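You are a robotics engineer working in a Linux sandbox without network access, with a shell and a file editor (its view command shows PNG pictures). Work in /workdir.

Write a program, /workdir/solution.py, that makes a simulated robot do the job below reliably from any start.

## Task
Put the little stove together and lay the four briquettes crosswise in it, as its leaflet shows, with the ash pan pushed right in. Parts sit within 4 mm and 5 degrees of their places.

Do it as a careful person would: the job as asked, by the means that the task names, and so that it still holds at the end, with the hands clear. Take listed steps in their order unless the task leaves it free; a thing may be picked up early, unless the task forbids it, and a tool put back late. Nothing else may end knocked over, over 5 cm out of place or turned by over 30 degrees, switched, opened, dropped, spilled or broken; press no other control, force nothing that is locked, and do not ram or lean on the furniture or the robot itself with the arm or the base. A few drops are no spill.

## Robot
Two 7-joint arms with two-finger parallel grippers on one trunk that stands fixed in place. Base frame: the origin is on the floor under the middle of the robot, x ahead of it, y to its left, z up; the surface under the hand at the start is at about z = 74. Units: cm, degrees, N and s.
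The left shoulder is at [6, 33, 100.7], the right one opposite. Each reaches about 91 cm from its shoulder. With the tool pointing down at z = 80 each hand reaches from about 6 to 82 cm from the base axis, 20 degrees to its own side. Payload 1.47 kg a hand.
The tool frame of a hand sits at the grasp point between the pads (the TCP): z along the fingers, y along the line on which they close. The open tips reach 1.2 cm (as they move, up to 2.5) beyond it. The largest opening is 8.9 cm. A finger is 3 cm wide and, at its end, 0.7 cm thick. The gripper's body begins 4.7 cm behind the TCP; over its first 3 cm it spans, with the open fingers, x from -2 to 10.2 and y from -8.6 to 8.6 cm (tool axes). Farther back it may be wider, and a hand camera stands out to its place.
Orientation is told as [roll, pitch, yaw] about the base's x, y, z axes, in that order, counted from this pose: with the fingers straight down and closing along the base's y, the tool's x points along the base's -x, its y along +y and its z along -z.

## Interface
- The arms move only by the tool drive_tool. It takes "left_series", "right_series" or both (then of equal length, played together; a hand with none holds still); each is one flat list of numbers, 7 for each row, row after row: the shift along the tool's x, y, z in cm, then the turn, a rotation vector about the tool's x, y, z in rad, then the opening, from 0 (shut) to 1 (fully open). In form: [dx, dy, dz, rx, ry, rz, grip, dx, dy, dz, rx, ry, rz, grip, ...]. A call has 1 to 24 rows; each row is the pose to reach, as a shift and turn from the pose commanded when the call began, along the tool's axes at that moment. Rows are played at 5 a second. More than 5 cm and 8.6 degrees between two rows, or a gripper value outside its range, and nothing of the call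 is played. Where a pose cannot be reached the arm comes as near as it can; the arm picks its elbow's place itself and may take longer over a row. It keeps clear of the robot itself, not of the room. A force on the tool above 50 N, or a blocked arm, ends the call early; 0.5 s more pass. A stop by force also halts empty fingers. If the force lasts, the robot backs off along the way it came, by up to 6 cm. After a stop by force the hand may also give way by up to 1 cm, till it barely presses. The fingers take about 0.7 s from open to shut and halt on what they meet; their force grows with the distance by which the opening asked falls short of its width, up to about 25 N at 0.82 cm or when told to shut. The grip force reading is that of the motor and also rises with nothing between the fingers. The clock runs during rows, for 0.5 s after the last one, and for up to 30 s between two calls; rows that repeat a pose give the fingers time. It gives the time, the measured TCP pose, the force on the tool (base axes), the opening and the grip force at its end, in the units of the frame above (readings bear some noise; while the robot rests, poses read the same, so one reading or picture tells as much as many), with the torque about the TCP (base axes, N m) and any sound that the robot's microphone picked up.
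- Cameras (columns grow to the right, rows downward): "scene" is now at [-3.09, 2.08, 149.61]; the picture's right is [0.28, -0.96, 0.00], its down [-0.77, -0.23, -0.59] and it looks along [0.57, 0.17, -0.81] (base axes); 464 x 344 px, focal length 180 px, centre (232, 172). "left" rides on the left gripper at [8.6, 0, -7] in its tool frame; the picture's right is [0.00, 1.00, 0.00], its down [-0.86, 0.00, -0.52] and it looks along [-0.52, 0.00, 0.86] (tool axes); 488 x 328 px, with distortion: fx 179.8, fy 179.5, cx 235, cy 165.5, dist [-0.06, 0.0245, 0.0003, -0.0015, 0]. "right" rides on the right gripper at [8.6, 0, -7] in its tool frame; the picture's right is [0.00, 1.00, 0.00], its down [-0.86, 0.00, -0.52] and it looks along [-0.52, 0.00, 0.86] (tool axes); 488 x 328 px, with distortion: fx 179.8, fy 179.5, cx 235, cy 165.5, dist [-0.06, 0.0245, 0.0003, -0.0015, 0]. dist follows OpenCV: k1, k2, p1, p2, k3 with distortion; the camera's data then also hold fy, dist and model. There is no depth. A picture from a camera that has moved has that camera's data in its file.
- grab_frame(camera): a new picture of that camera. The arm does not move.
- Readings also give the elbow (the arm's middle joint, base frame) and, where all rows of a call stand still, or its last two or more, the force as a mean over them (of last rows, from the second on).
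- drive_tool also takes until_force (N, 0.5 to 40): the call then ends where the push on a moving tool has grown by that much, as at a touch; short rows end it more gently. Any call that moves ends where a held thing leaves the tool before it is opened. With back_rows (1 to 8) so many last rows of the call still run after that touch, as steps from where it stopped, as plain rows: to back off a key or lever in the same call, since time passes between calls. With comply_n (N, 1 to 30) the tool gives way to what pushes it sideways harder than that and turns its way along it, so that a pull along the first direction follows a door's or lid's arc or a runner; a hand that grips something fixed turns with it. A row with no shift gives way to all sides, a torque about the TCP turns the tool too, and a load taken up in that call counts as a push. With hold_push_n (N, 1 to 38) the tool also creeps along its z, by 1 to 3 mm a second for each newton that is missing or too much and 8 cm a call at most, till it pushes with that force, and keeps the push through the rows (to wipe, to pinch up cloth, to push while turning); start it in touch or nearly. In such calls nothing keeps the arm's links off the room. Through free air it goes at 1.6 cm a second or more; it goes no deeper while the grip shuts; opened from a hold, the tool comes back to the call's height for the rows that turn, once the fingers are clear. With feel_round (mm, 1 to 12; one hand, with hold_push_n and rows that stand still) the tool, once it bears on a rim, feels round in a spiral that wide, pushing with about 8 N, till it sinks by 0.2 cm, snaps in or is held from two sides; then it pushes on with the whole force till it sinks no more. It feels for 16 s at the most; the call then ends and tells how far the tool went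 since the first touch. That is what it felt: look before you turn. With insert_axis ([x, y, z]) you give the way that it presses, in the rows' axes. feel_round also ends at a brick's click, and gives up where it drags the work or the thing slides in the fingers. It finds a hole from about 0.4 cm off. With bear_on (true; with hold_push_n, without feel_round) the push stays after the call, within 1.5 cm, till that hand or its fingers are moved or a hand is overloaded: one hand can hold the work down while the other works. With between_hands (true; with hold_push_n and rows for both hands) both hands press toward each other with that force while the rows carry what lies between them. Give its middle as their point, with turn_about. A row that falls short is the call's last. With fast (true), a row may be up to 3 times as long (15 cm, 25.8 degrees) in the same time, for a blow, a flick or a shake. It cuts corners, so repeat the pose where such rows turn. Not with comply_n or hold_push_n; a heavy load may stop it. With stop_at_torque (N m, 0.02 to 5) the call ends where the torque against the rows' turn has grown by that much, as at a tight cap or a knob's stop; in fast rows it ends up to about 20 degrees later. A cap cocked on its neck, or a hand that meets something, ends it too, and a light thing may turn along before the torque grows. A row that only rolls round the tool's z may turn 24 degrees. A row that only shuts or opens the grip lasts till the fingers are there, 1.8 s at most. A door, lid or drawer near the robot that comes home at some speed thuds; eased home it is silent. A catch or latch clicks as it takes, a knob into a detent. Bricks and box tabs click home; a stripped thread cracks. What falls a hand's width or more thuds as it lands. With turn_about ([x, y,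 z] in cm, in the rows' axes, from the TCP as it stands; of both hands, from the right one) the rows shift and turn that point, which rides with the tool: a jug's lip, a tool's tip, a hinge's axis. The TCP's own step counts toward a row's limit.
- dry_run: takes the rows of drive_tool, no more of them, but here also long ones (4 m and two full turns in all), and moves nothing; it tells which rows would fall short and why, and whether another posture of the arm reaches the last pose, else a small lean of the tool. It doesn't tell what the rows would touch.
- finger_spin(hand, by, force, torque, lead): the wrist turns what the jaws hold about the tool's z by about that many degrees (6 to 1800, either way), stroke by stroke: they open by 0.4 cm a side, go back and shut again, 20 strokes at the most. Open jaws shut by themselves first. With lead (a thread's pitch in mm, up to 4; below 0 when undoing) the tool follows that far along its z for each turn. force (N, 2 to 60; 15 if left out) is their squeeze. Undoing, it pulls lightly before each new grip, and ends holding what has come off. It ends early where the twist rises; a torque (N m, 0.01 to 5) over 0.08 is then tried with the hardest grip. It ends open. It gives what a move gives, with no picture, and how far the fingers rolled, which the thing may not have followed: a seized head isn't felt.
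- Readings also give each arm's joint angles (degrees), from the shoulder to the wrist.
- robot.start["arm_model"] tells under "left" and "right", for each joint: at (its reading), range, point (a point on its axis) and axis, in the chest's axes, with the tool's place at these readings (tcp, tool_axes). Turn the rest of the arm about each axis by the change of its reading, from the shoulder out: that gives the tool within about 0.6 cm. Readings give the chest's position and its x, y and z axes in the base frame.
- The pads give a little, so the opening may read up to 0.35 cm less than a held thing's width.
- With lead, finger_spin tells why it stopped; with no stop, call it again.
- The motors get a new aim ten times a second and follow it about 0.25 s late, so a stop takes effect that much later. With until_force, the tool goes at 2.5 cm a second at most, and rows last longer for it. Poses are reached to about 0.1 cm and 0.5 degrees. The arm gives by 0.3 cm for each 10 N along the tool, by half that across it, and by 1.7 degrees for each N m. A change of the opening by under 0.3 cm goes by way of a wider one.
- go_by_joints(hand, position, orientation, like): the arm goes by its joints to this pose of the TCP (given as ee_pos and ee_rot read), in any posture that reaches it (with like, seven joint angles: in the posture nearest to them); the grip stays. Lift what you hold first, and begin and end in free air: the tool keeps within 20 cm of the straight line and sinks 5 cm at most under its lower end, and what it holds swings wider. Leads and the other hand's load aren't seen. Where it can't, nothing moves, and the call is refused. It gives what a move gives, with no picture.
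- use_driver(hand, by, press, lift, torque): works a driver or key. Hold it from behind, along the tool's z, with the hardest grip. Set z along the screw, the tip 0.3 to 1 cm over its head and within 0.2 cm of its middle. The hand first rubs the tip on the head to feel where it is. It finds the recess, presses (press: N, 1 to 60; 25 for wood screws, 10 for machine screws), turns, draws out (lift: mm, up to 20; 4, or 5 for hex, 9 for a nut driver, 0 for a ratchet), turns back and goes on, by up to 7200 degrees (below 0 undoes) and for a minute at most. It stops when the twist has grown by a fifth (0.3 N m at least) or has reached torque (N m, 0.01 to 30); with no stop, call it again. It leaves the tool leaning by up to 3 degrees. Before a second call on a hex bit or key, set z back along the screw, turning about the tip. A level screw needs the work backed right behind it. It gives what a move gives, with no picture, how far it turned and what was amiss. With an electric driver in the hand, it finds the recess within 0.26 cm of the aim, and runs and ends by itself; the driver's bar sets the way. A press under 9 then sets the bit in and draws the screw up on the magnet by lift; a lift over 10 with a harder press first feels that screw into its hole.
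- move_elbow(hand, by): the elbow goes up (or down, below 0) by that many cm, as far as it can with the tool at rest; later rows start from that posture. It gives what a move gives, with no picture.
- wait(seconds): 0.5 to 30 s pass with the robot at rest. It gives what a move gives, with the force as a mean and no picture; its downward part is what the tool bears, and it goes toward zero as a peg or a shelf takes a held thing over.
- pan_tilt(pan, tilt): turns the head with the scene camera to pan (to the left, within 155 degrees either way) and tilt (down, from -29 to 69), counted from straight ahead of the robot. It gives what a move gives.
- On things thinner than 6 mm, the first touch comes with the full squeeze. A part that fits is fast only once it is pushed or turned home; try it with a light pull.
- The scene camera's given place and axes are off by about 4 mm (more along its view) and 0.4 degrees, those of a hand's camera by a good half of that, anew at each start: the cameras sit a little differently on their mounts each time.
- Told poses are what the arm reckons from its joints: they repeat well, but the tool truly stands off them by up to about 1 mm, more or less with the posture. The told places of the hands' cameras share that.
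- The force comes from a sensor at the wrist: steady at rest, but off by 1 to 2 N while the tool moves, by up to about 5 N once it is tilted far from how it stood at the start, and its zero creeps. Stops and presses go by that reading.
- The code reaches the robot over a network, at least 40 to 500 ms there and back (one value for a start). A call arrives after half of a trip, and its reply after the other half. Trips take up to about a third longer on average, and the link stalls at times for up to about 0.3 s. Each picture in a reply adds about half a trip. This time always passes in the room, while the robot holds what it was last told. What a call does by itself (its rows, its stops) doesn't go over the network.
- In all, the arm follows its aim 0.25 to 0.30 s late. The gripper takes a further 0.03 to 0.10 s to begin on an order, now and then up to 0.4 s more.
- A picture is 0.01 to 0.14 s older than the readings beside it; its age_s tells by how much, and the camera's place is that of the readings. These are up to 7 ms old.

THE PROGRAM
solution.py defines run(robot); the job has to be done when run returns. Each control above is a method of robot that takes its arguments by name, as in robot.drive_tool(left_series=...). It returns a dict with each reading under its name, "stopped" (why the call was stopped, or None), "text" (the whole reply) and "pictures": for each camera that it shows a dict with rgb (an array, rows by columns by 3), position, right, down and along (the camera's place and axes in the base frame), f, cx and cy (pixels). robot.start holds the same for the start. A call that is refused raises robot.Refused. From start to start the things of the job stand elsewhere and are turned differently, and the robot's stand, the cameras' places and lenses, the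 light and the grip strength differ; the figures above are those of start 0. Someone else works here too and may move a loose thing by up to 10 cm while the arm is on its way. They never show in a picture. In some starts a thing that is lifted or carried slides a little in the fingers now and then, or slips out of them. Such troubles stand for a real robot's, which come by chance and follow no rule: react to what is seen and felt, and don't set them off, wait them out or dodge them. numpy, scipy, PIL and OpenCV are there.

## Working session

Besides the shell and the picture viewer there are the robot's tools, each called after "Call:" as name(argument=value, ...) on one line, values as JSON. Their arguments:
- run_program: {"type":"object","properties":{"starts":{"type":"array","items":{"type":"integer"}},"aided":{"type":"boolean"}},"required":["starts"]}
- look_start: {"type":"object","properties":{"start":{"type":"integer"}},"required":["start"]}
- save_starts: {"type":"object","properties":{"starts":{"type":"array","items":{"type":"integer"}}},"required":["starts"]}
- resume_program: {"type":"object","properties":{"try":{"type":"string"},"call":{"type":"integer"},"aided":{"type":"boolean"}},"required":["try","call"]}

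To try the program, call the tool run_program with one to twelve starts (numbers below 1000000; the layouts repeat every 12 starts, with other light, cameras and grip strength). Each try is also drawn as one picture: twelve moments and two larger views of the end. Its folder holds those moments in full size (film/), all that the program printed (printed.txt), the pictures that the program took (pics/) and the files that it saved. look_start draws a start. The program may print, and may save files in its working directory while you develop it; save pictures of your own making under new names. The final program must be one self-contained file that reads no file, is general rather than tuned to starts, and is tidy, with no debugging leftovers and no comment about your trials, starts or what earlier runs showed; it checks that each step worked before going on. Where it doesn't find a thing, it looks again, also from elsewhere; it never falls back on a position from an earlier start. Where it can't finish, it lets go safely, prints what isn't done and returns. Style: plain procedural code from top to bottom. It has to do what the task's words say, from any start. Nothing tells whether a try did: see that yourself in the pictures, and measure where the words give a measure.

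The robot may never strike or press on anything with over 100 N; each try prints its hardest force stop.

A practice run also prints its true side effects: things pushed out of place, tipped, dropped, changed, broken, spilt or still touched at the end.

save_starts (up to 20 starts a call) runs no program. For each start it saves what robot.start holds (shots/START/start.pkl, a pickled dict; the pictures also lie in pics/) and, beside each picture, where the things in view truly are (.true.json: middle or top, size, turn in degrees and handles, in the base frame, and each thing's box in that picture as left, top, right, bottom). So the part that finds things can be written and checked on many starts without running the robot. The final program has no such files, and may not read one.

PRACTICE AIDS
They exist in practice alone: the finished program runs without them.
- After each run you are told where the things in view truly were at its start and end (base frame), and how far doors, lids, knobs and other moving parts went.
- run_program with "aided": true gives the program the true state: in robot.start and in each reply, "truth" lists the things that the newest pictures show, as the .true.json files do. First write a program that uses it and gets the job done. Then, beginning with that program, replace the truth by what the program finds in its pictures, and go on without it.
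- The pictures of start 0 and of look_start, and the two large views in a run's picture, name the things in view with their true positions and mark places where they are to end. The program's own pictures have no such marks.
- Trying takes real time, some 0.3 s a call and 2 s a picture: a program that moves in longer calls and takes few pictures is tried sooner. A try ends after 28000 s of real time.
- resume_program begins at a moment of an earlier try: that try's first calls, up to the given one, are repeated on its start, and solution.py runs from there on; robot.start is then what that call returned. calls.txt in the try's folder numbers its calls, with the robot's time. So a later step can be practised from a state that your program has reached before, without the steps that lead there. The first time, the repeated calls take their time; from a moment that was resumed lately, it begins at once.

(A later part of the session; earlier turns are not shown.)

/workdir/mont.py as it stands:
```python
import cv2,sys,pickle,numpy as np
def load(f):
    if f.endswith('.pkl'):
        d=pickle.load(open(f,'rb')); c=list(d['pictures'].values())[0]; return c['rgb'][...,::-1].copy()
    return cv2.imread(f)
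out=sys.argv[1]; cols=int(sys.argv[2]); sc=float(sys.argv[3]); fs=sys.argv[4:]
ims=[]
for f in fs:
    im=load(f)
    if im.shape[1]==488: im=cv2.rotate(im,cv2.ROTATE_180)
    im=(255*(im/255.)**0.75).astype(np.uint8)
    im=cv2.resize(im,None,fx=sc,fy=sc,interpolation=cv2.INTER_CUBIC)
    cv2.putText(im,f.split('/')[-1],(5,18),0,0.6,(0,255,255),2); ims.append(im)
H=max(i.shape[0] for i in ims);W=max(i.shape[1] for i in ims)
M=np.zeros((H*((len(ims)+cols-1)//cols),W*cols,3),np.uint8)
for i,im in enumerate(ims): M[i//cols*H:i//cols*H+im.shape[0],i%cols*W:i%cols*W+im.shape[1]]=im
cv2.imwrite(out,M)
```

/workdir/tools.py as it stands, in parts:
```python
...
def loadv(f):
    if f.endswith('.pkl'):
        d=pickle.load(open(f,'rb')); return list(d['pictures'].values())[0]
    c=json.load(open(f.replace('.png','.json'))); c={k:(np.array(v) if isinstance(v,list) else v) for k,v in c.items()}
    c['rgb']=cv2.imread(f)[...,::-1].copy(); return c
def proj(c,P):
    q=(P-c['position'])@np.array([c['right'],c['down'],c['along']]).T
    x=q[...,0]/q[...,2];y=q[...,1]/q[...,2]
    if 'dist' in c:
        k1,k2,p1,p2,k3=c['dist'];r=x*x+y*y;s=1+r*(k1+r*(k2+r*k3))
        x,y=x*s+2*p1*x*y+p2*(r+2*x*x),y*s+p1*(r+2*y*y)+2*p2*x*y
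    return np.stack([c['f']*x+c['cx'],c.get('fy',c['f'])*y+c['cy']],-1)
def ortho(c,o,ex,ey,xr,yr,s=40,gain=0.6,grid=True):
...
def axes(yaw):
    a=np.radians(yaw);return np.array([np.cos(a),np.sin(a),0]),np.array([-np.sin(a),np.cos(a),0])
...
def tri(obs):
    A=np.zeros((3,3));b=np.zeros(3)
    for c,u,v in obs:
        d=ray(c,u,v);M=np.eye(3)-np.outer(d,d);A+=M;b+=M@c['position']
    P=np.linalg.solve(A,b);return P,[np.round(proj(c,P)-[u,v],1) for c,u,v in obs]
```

View /workdir/pics/a.png

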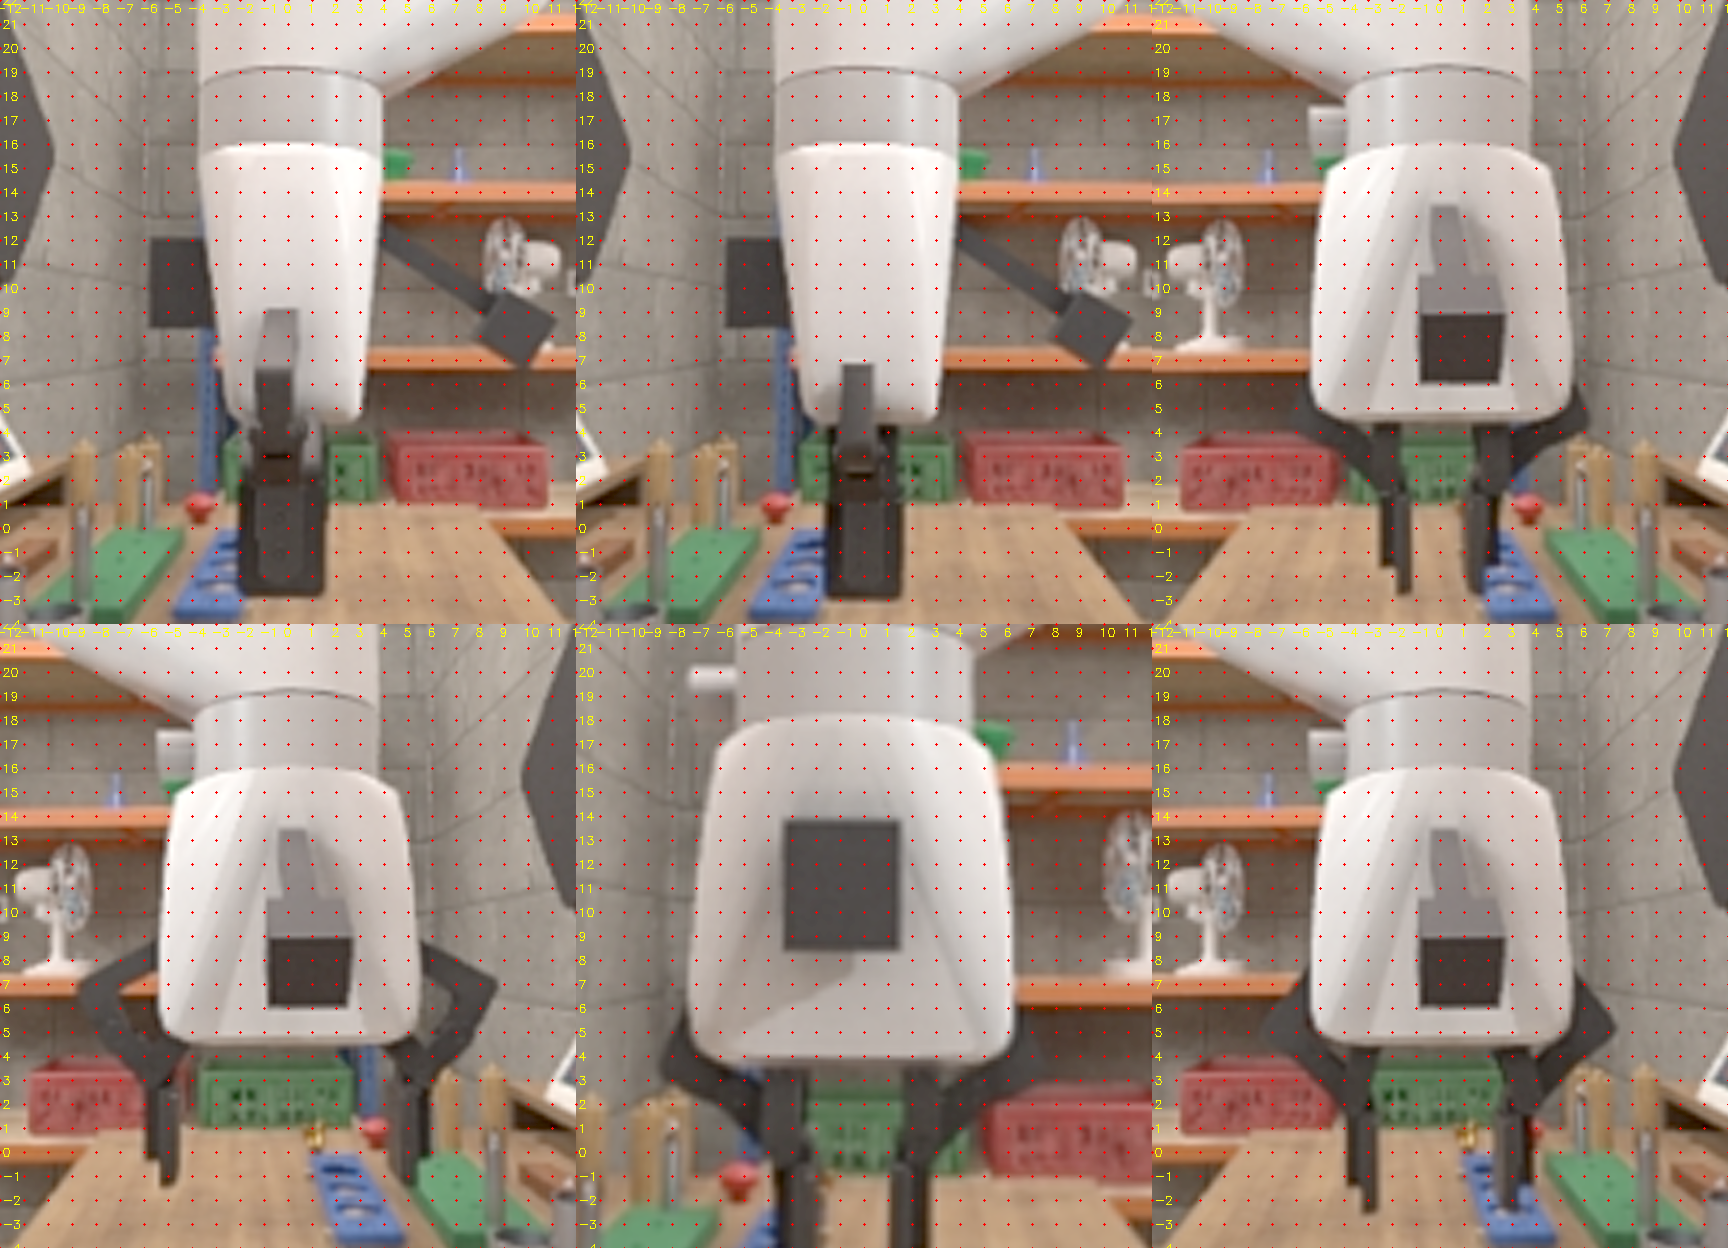

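View /workdir/pics/b.png

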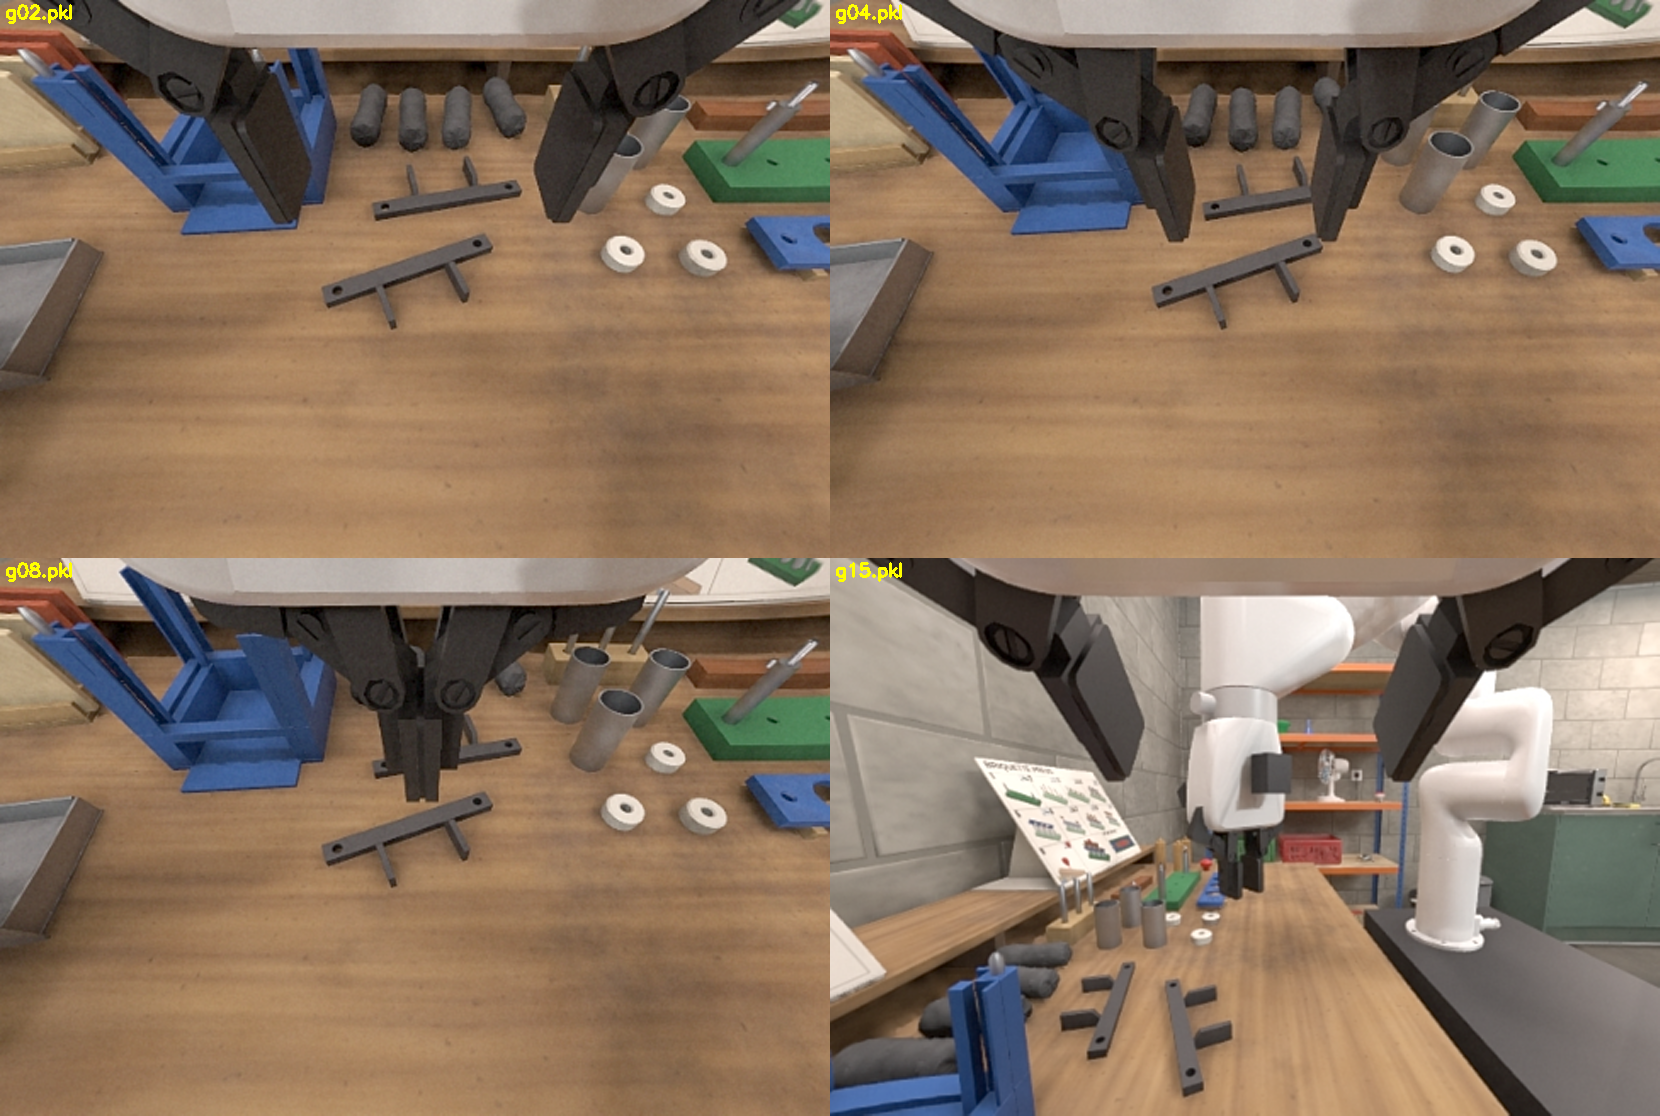

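```bash
cd /workdir; cat > t2.py <<'E'
from tools import *
V=lambda i:loadv('runs/004_start8/v%02d.pkl'%i)
def o(c,x,y): return (c,487-(x+.5)/2+.5,327-(y+.5)/2+.5)
# features from montage coordinates
P=[]
for a,b in [((326,918),(1430,914)),((536,970),(1634,963)),((674,1097),(1754,1089)),((602,1140),(1690,1130))]:
    p,e=tri([o(V(5),a[0],a[1]-656),o(V(6),b[0]-976,b[1]-656)]);print(p,e);P.append(p)
p2,e=tri([o(V(2),479,372),o(V(3),1244-976,393)]);print(p2,e)
up=p2-P[0];up[1]=0;up/=np.linalg.norm(up);print(up)
ex=np.array([0,-1.,0])
c0=(P[1]+P[2])/2
ims=[ortho(V(i),c0,ex,up,(-4,4),(-4.6,3.4),s=100,gain=0.55,grid=False) for i in (5,6)]
ims2=[ortho(V(i),p2,ex,up,xr,yr,s=100,gain=0.7,grid=False) for i,xr,yr in [(3,(10,18),(-0.5,7.5)),(4,(-18.5,-10.5),(-8.5,-0.5))]]
cv2.imwrite('pics/a.png',np.vstack([np.hstack(ims),np.hstack(ims2)]))
E
python3 t2.py
```

```text
[ 85.64400576 -11.49107576  89.45217552] [array([-0.1, -0.3]), array([0. , 0.3])]
[ 84.82124094 -19.07779259  87.77357102] [array([0. , 0.4]), array([-0. , -0.4])]
[ 83.01638572 -24.89199594  82.62522048] [array([0. , 0.1]), array([-0., -0.])]
[ 81.61811313 -21.71919272  81.88133637] [array([0.1, 0.3]), array([-0.1, -0.2])]
[ 88.82171642 -11.08178141  97.29792591] [array([-0. , -0.3]), array([-0. ,  0.4])]
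[0.37540081 0.         0.92686257]
```

View /workdir/pics/a.png

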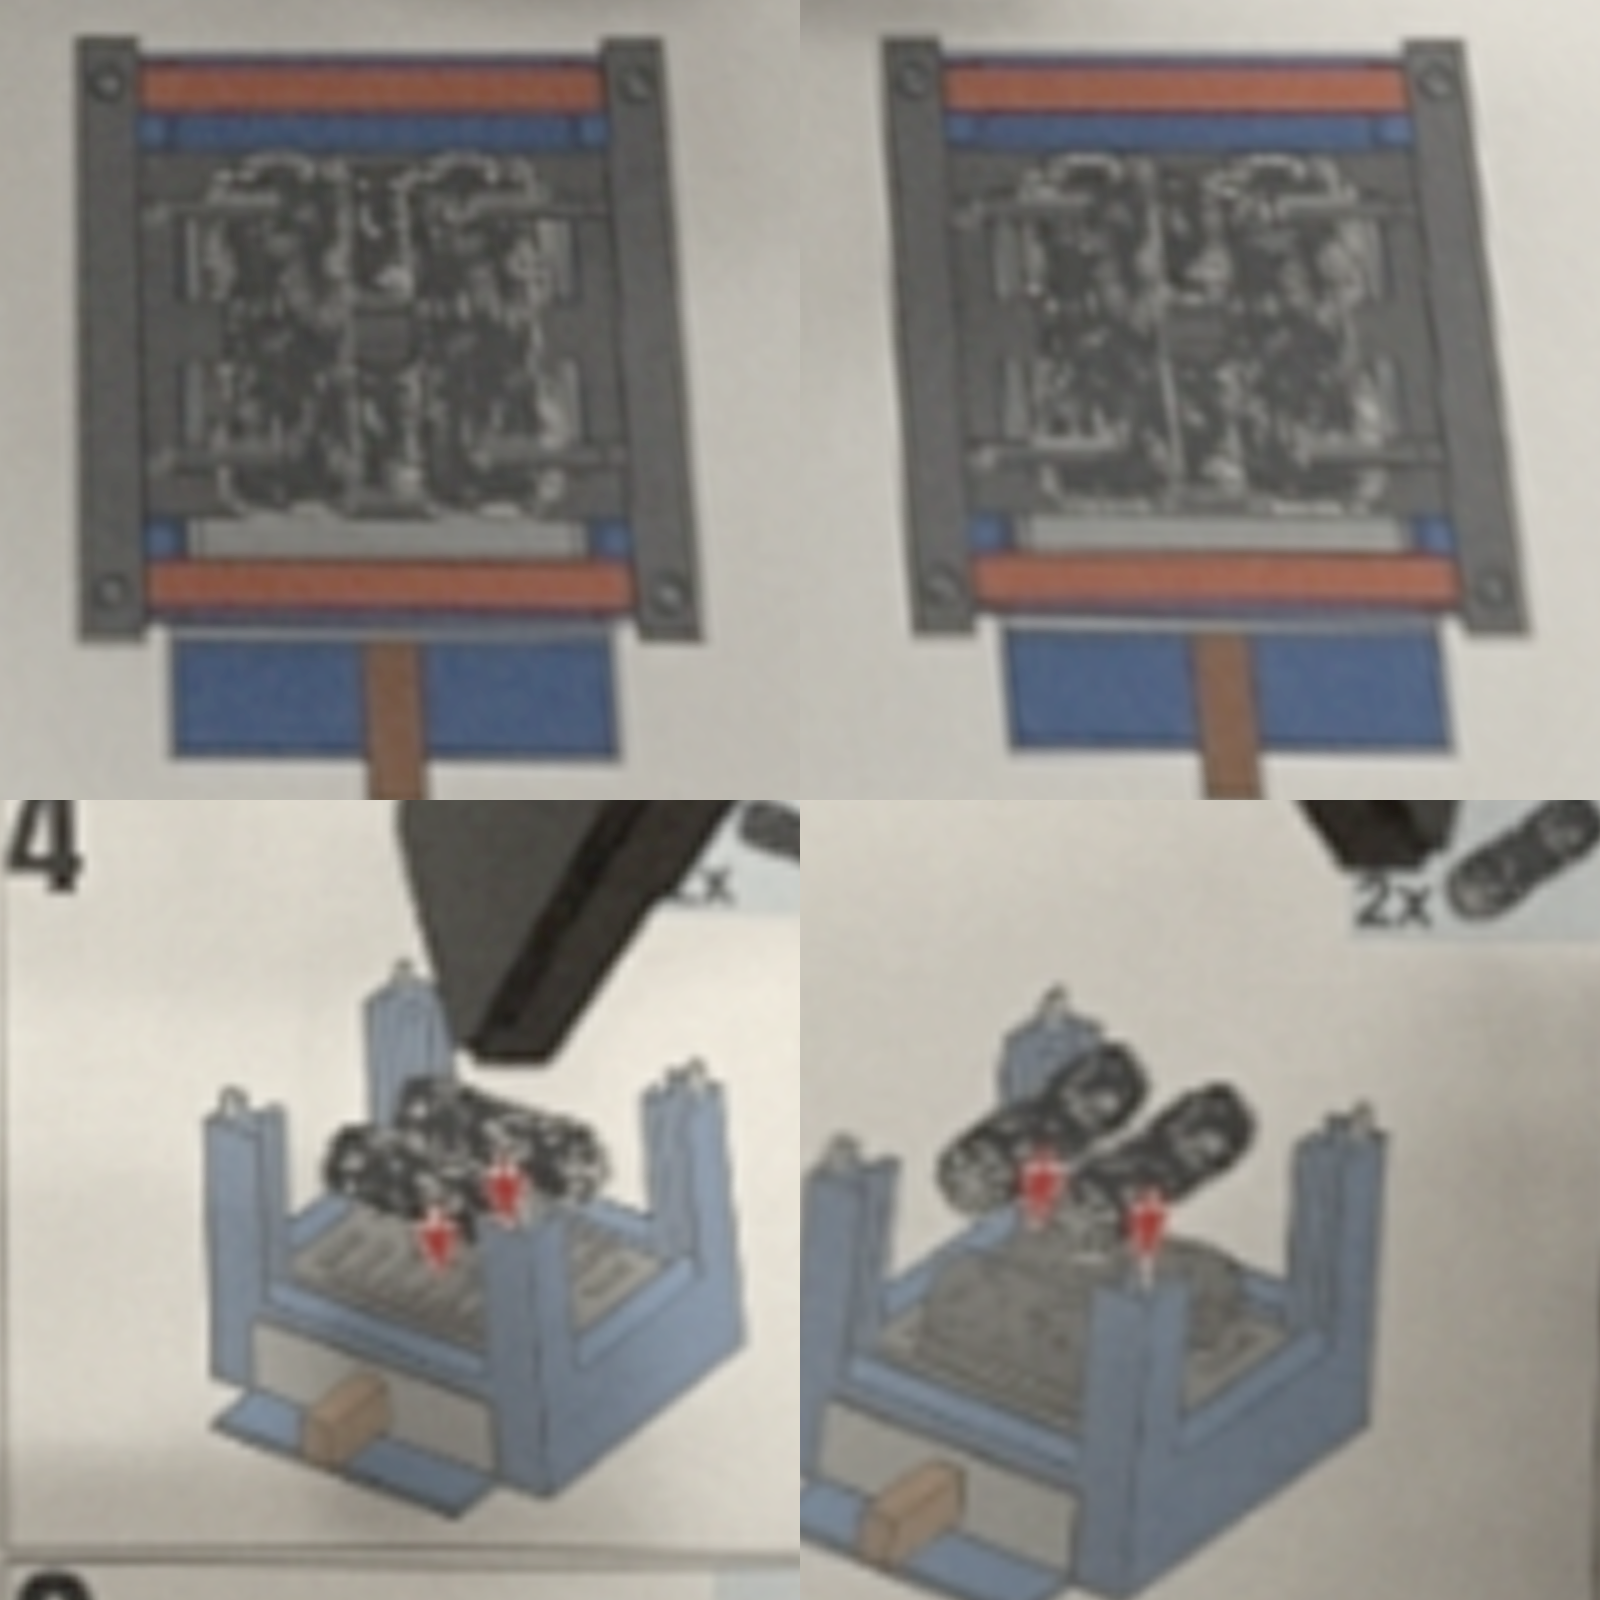

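```bash
cd /workdir; cat > t3.py <<'E'
import cv2,numpy as np
im=cv2.imread('pics/a.png').astype(np.float32)
s=50
dst=np.float32([[-7.775,-7],[7.775,-7],[-7.775,7],[7.775,7]])*s+500
outs=[]
for src in ([[108,81],[635,84],[112,593],[669,597]],[[913,79],[1436,81],[941,586],[1492,587]]):
    H=cv2.getPerspectiveTransform(np.float32(src),dst); outs.append(cv2.warpPerspective(im,H,(1000,1000),flags=cv2.INTER_CUBIC))
o=np.clip(((outs[0]+outs[1])/2-50)*2.2,0,255).astype(np.uint8)
for a in (-1,1):
    cv2.rectangle(o,(int(500+s*(a*2.7-1.75)),500-5*s),(int(500+s*(a*2.7+1.75)),500+5*s),(0,0,255),1)
    cv2.rectangle(o,(500-5*s,int(500+s*(a*2.7-1.75))),(500+5*s,int(500+s*(a*2.7+1.75))),(0,255,0),1)
cv2.imwrite('pics/b.png',o[50:950,50:950])
E
python3 t3.py
```

```text
(no output)
```

View /workdir/pics/b.png

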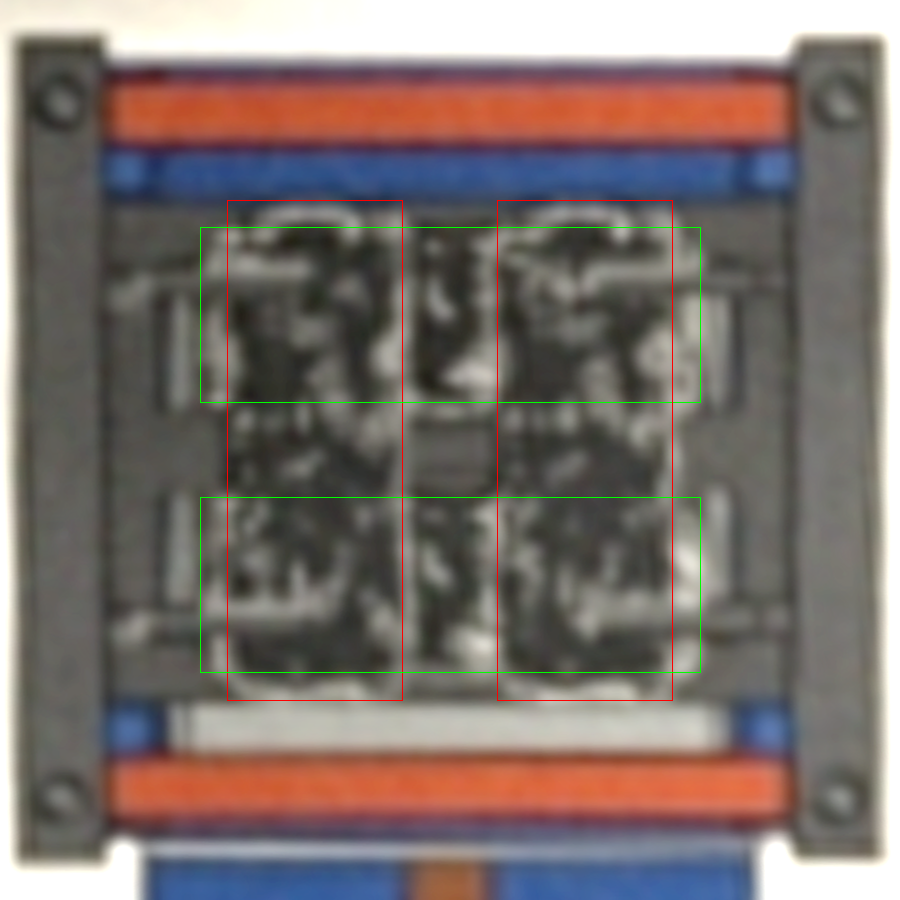

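```bash
cd /workdir; cat > t4.py <<'E'
from tools import *
V=lambda i:loadv('runs/004_start8/v%02d.pkl'%i)
Z=np.array([0,0,1.])
ex,ey=axes(145);a=ortho(V(23),[53.8,28,74.6],ex,ey,(-8,8),(-6,6),s=45)
ex,ey=axes(-180);b=ortho(V(19),[59.6,-33,74.7],ey,-ex,(-9.5,9.5),(-4,4),s=45)
ex,ey=axes(-90);c=ortho(V(27),[54.7,7,76.5],ey,-ex,(-10,10),(-7,7),s=36)
d=ortho(V(29),np.array([54.7,7,74])-ex*5.4,ey,Z,(-10,10),(-1,5),s=36)
e=ortho(V(34),np.array([72,19.5,74])-ex*4.5,ey,Z,(-9,9),(-1,11),s=36)
f=ortho(V(32),np.array([72,19.5,74])-ey*6.5,ex,Z,(-8,8),(-1,11),s=36)
M=np.zeros((1270,1700,3),np.uint8)
for im,(y,x) in [(a,(0,0)),(b,(0,730)),(c,(545,0)),(d,(1052,0)),(e,(370,730)),(f,(810,730))]: M[y:y+im.shape[0],x:x+im.shape[1]]=im
cv2.imwrite('pics/a.png',M[:,:1590])
E
python3 t4.py; grep -h -o '"name": "slotted block"[^}]*' shots/*/pics/*.true.json | head -3
```

```text
(no output)
```

View /workdir/pics/a.png

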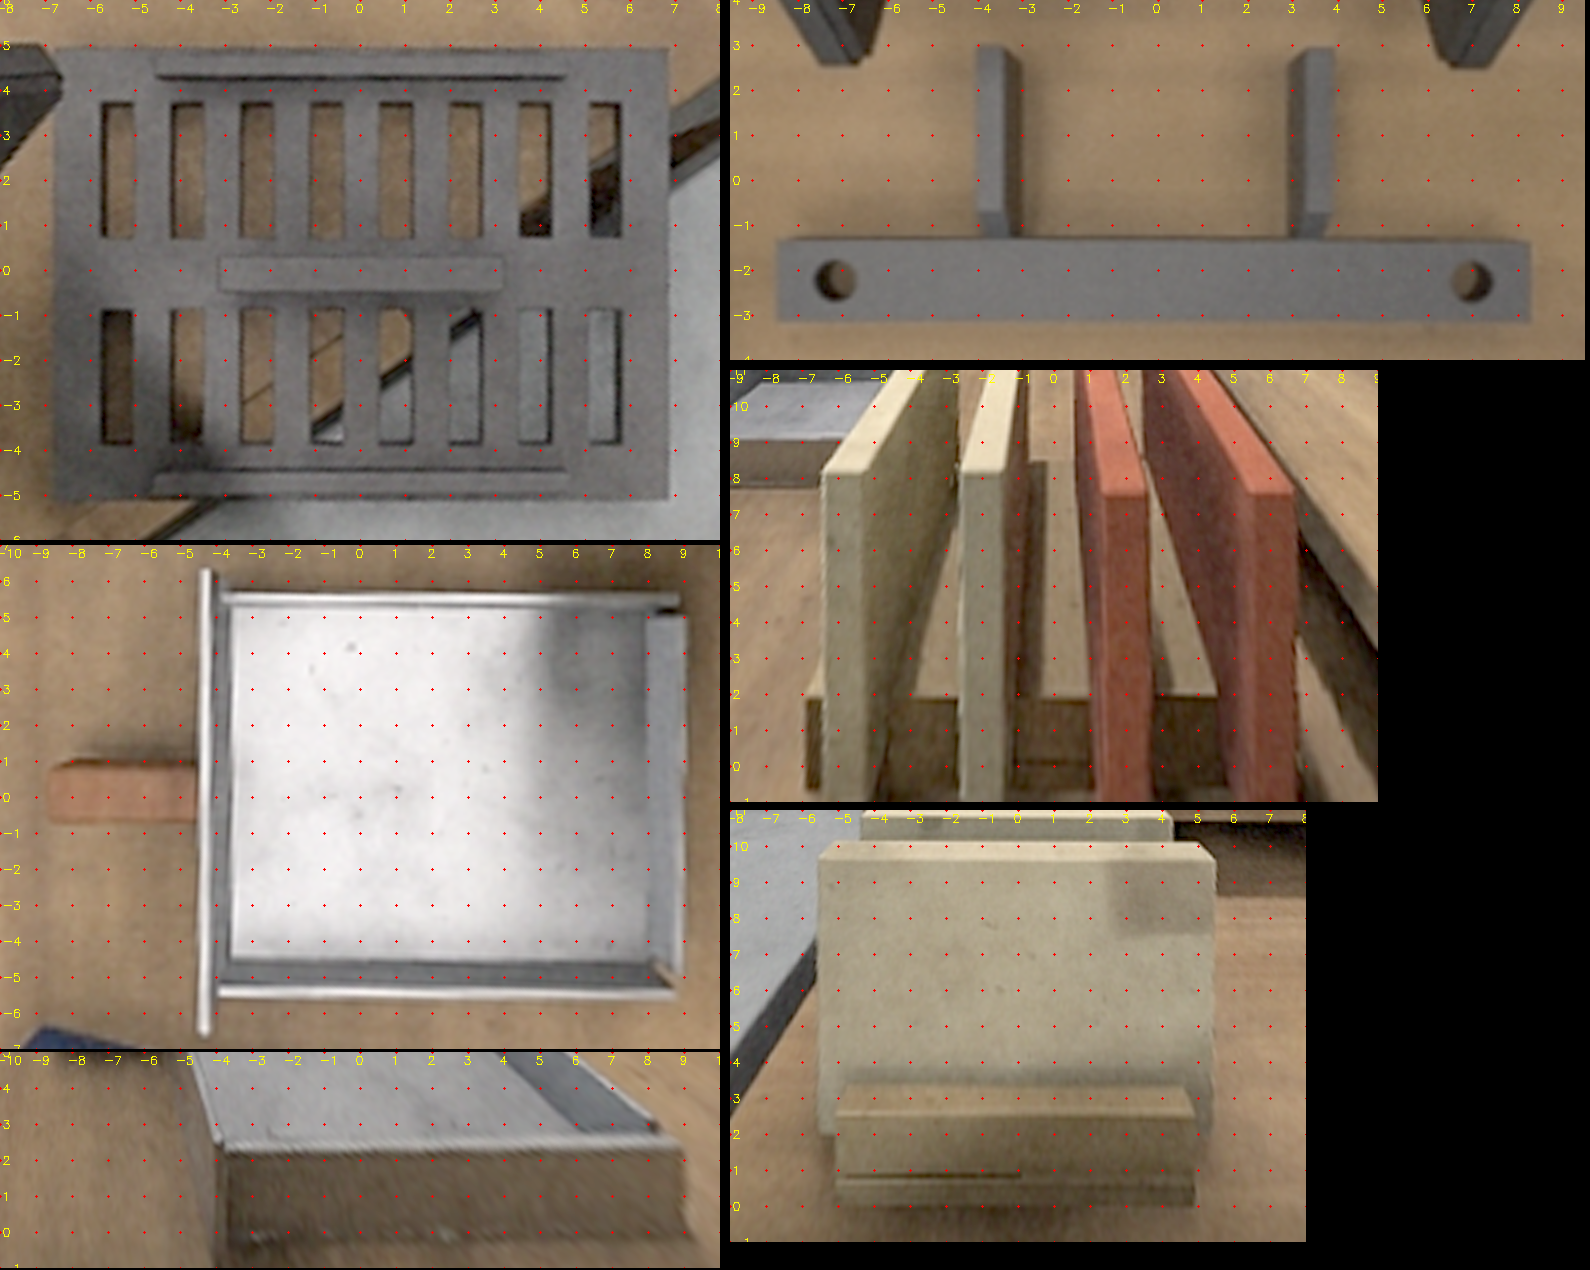

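```bash
mkdir -p /workdir/src; cd /workdir
cat > fitdev.py <<'E'
import numpy as np, cv2, itertools, pickle
from scipy.spatial.transform import Rotation as Rot
from scipy.optimize import least_squares
from tools import loadv
def pose(p=(0,0,0),w=(0,0,0)):
    T=np.eye(4);T[:3,:3]=Rot.from_rotvec(np.array(w,float)).as_matrix();T[:3,3]=p;return T
def flat(x,y,z,yaw): return pose((x,y,z),(0,0,np.radians(yaw)))
def app(T,P): return P@T[:3,:3].T+T[:3,3]
inv=np.linalg.inv
def box(x0,x1,y0,y1,z0,z1): return [[min(x0,x1),min(y0,y1),z0],[max(x0,x1),max(y0,y1),z1]]
def inside(B,P): return ((P[:,None]>B[None,:,0])&(P[:,None]<B[None,:,1])).all(2).any(1)
def edges(B,step=0.35):
    B=np.array(B,float);I=[];F=[];A=[]
    for i,(lo,hi) in enumerate(B):
        for a in range(3):
            n=int((hi[a]-lo[a])/step+0.3)
            for s,t in itertools.product((0,1),(0,1)):
                for k in range(n):
                    f=np.zeros(3);f[a]=(k+.5)/n;f[(a+1)%3]=s;f[(a+2)%3]=t;I.append(i);F.append(f);A.append(a)
    I=np.array(I);F=np.array(F);A=np.array(A);P=B[I,0]+F*(B[I,1]-B[I,0]);E=np.eye(3)
    offs=[s*E[(A+1)%3]+t*E[(A+2)%3] for s,t in ((1,1),(1,-1),(-1,-1),(-1,1))]
    occ=np.array([inside(B,P+0.012*o+0.001*E[A]) for o in offs])
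    keep=(occ.sum(0)%2==1)|((occ[0]==occ[2])&(occ[0]!=occ[1]))
    return I[keep],F[keep],A[keep]
def hidden(B,c,P,eps=0.06):
    d=c-P;L=np.linalg.norm(d,axis=1);d=d/L[:,None];d[np.abs(d)<1e-9]=1e-9
    t0=(B[None,:,0]+0.004-P[:,None])/d[:,None];t1=(B[None,:,1]-0.004-P[:,None])/d[:,None]
    a=np.minimum(t0,t1).max(2);b=np.maximum(t0,t1).min(2)
    return ((a<b)&(b>eps*0)&(a<L[:,None])).any(1)
def project(v,q):
    x=q[...,0]/q[...,2];y=q[...,1]/q[...,2];k1,k2,p1,p2,k3=v['dist'];r=x*x+y*y;s=1+r*(k1+r*(k2+r*k3))
    return np.stack([v['f']*(x*s+2*p1*x*y+p2*(r+2*x*x))+v['cx'],v['fy']*(y*s+p1*(r+2*y*y)+2*p2*x*y)+v['cy']],-1)
def mkview(c):
    v=dict(c);T=np.eye(4);T[:3,:3]=Rot.from_matrix(np.array([c['right'],c['down'],c['along']]).T).as_matrix();T[:3,3]=c['position'];v['T']=T
    v['img']=cv2.GaussianBlur(c['rgb'].astype(np.float32),(0,0),0.5)
    m=np.ones(c['rgb'].shape[:2],np.uint8)
    poly=np.array([(0,0),(0,25),(95,68),(122,85),(160,142),(184,142),(196,100),(178,42),(312,42),(312,105),(322,142),(347,142),(385,85),(415,68),(488,25),(488,0)])
    cv2.fillPoly(m,[np.array([487,327])-poly],0);m[:3]=0;m[:,:3]=0;m[:,-3:]=0;v['mask']=m
    return v
def measure(v,uv,n,rad):
    s=np.arange(-rad-1.5,rad+1.51,0.5);t=np.stack([-n[:,1],n[:,0]],1)
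    pr=0
    for o in (-1,0,1):
        q=(uv[:,None]+s[None,:,None]*n[:,None]+o*t[:,None]).astype(np.float32)
        pr=pr+cv2.remap(v['img'],q[...,0],q[...,1],cv2.INTER_CUBIC,borderMode=cv2.BORDER_REPLICATE)/3
    g=np.linalg.norm(pr[:,2:]-pr[:,:-2],axis=2);s=s[2:-2]
    c=g[:,1:-1];pk=(c>=g[:,:-2])&(c>g[:,2:])
    sc=pk*np.sqrt(c)*np.exp(-0.5*(s/(0.6*rad))**2);k=sc.argmax(1);i=np.arange(len(k))
    a,b,cc=g[i,k],g[i,k+1],g[i,k+2]
    d=s[k]+0.25*(a-cc)/np.minimum(a-2*b+cc,-1e-6)
    return np.clip(d,-rad-1,rad+1),b*pk[i,k]
def run(items,P0,free,rads=(5,4,3,2.5,2,1.5,1.5),per_view=0,draw=None):
    """items: (boxfun, posefun, view, mountfun); P0 dict"""
    P=dict(P0);keys=list(free)
    st={}
    for it in items:
        if it[0] not in st: st[it[0]]=edges(it[0](P0))
    for rad in rads:
        obs=[]
        for bf,pf,v,mf in items:
            I,F,A=st[bf];B=np.array(bf(P),float);X=B[I,0]+F*(B[I,1]-B[I,0]);T=inv(v['T']@mf(P))@pf(P)
            q=app(T,X);ok=(q[:,2]>1)&~hidden(B,inv(T)[:3,3],X)
            uv=project(v,q);t=project(v,app(T,X+0.05*np.eye(3)[A]))-uv;L=np.linalg.norm(t,axis=1)
            ok&=(L>0.05)&(uv[:,0]>0)&(uv[:,0]<487)&(uv[:,1]>0)&(uv[:,1]<327)
            k=np.flatnonzero(ok);k=k[v['mask'][uv[k,1].astype(int),uv[k,0].astype(int)]>0]
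            n=np.stack([t[k,1],-t[k,0]],1)/L[k,None];d,m=measure(v,uv[k],n,rad)
            w=np.clip((m-4)/15,0,1)
            # neighbours
            du=uv[k][:,None]-uv[k][None];dn=np.abs((du*n[:,None]).sum(2));dd=np.linalg.norm(du,axis=2)
            near=((dn>0.4)&(dn<2.6)&(dd<4)&(np.abs(n@n.T)>0.8)).any(1);w=w*np.where(near,0.15,1)
            obs.append((I[k],F[k],uv[k]+d[:,None]*n,n,w))
        def res(x,split=False):
            Q=dict(P);Q.update(zip(keys,x));out=[]
            for (bf,pf,v,mf),(I,F,tgt,n,w) in zip(items,obs):
                B=np.array(bf(Q),float);X=B[I,0]+F*(B[I,1]-B[I,0])
                out.append(((project(v,app(inv(v['T']@mf(Q))@pf(Q),X))-tgt)*n).sum(1)*(1 if split else w))
            if split: return out
            return np.concatenate(out+[[0.5*(Q[k]-P0[k])/free[k] for k in keys]])
        r=least_squares(res,[P[k] for k in keys],loss='cauchy',f_scale=0.2*rad,max_nfev=8,x_scale=[free[k] for k in keys])
        P.update(zip(keys,r.x))
    rs=res(r.x,True)
    print('median |res|',[round(float(np.median(np.abs(a[o[4]>.5]))),2) for a,o in zip(rs,obs)])
    if draw:
        ims=[]
        for j in draw:
            (bf,pf,v,mf),o,a=items[j],obs[j],rs[j]
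            uv=o[2]+a[:,None]*o[3];lo=np.maximum(uv.min(0)-6,0).astype(int);hi=(uv.max(0)+6).astype(int)
            s=min(800/(hi[0]-lo[0]),600/(hi[1]-lo[1]))
            im=cv2.warpAffine((255*(v['rgb'][...,::-1]/255.)**.65).astype(np.uint8),np.array([[s,0,-s*lo[0]],[0,s,-s*lo[1]]]),(800,600),flags=cv2.INTER_CUBIC)
            for p,w,e in zip(uv,o[4],a): cv2.circle(im,tuple(np.round((p-lo)*s).astype(int)),1,(0,255,0) if w>.3 and abs(e)<.6 else (0,0,255) if w>.3 else (0,255,255),-1)
            ims.append(im)
        cv2.imwrite('pics/a.png',np.vstack([np.hstack(ims[i:i+2]) for i in range(0,len(ims),2)]))
    return P
def frameB(p):
    X,Y,c,H,h=p['X'],p['Y'],p['c'],p['H'],p['h'];B=[box(-X,X,-Y,Y,0,p['fl']),box(-p['aw'],p['aw'],-p['ay'],-Y,0,p['fl']),
      box(-X+c,X-c,Y-c,Y,0,h),box(-X+c,X-c,-Y,-Y+c,p['lz'],h)]
    for s in (-1,1):
        B+=[box(s*X,s*(X-c),-Y,Y,0,h),box(s*(X-c),s*p['lx'],-Y,Y-c,0,p['le'])]
        for t in (-1,1):
            B+=[box(s*X,s*(X-c),t*Y,t*(Y-c),h,H),box(s*X,s*(X-p['ft']),t*(Y-c),t*(Y-c-p['fw']),h,H),box(s*(X-c),s*(X-c-p['fw']),t*Y,t*(Y-p['ft']),h,H),
                box(s*(X-c),s*(X-c-p['ip']),t*(Y-c),t*(Y-c-p['ip']),p['le'],H)]
    return B
def mount(n): return lambda p:pose([p[n+a] for a in 'xyz'],np.radians([p[n+a] for a in 'abc']))
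def place(n): return lambda p:flat(p[n+'x'],p[n+'y'],p[n+'z'],p[n+'t'])
E
cat > t5.py <<'E'
from fitdev import *
V=lambda i:mkview(loadv('runs/004_start8/v%02d.pkl'%i))
P=dict(X=8.6,Y=7.8,c=1.65,H=13.4,h=4.9,fl=0.3,aw=6.2,ay=11.3,lz=3.9,lx=5.6,le=4.3,ft=0.3,fw=1.1,ip=0.85)
free={k:0.5 for k in P}
P.update(Fx=51.25,Fy=-10.2,Fz=74,Ft=-15);free.update(Fx=1,Fy=1,Fz=0.3,Ft=3)
for n in 'RL':
    for a in 'xyzabc': P[n+a]=0;free[n+a]=0.3
items=[(frameB,place('F'),V(i),mount('R')) for i in (7,8,9,10,12,13,14,15,18)]+[(frameB,place('F'),V(i),mount('L')) for i in (26,27,29,30,31,36)]
Q=run(items,P,free,draw=[0,4,6,7])
print({k:round(float(v),3) for k,v in Q.items()});pickle.dump(Q,open('q1.pkl','wb'))
E
time python3 t5.py
```

```text
Traceback (most recent call last):
  File "/workdir/t5.py", line 8, in <module>
    items=[(frameB,place('F'),V(i),mount('R')) for i in (7,8,9,10,12,13,14,15,18)]+[(frameB,place('F'),V(i),mount('L')) for i in (26,27,29,30,31,36)]
                                                                                                       ~^^^
  File "/workdir/t5.py", line 2, in <lambda>
    V=lambda i:mkview(loadv('runs/004_start8/v%02d.pkl'%i))
                      ~~~~~^^^^^^^^^^^^^^^^^^^^^^^^^^^^^^^
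  File "/workdir/tools.py", line 4, in loadv
    d=pickle.load(open(f,'rb')); return list(d['pictures'].values())[0]
                  ~~~~^^^^^^^^
FileNotFoundError: [Errno 2] No such file or directory: 'runs/004_start8/v36.pkl'

real	0m0.587s
user	0m0.541s
sys	0m0.132s
```

```bash
cd /workdir; sed -i 's/30,31,36/30,31,35/' t5.py; time python3 t5.py
```

```text
median |res| [0.11, 0.14, 0.15, 0.13, 0.16, 0.2, 0.14, 0.14, 0.17, 0.08, 0.1, 0.19, 0.11, 0.07, 0.1]
{'X': 8.582, 'Y': 7.777, 'c': 1.675, 'H': 13.545, 'h': 4.918, 'fl': 0.435, 'aw': 6.177, 'ay': 11.319, 'lz': 3.895, 'lx': 5.799, 'le': 4.344, 'ft': 0.242, 'fw': 1.08, 'ip': 0.883, 'Fx': 51.227, 'Fy': -10.116, 'Fz': 74.01, 'Ft': -14.849, 'Rx': 0.142, 'Ry': 0.13, 'Rz': -0.123, 'Ra': -0.094, 'Rb': -0.324, 'Rc': -0.245, 'Lx': 0.047, 'Ly': -0.07, 'Lz': 0.009, 'La': 0.084, 'Lb': -0.004, 'Lc': -0.461}
real	0m10.653s
user	0m19.353s
sys	0m0.464s
```

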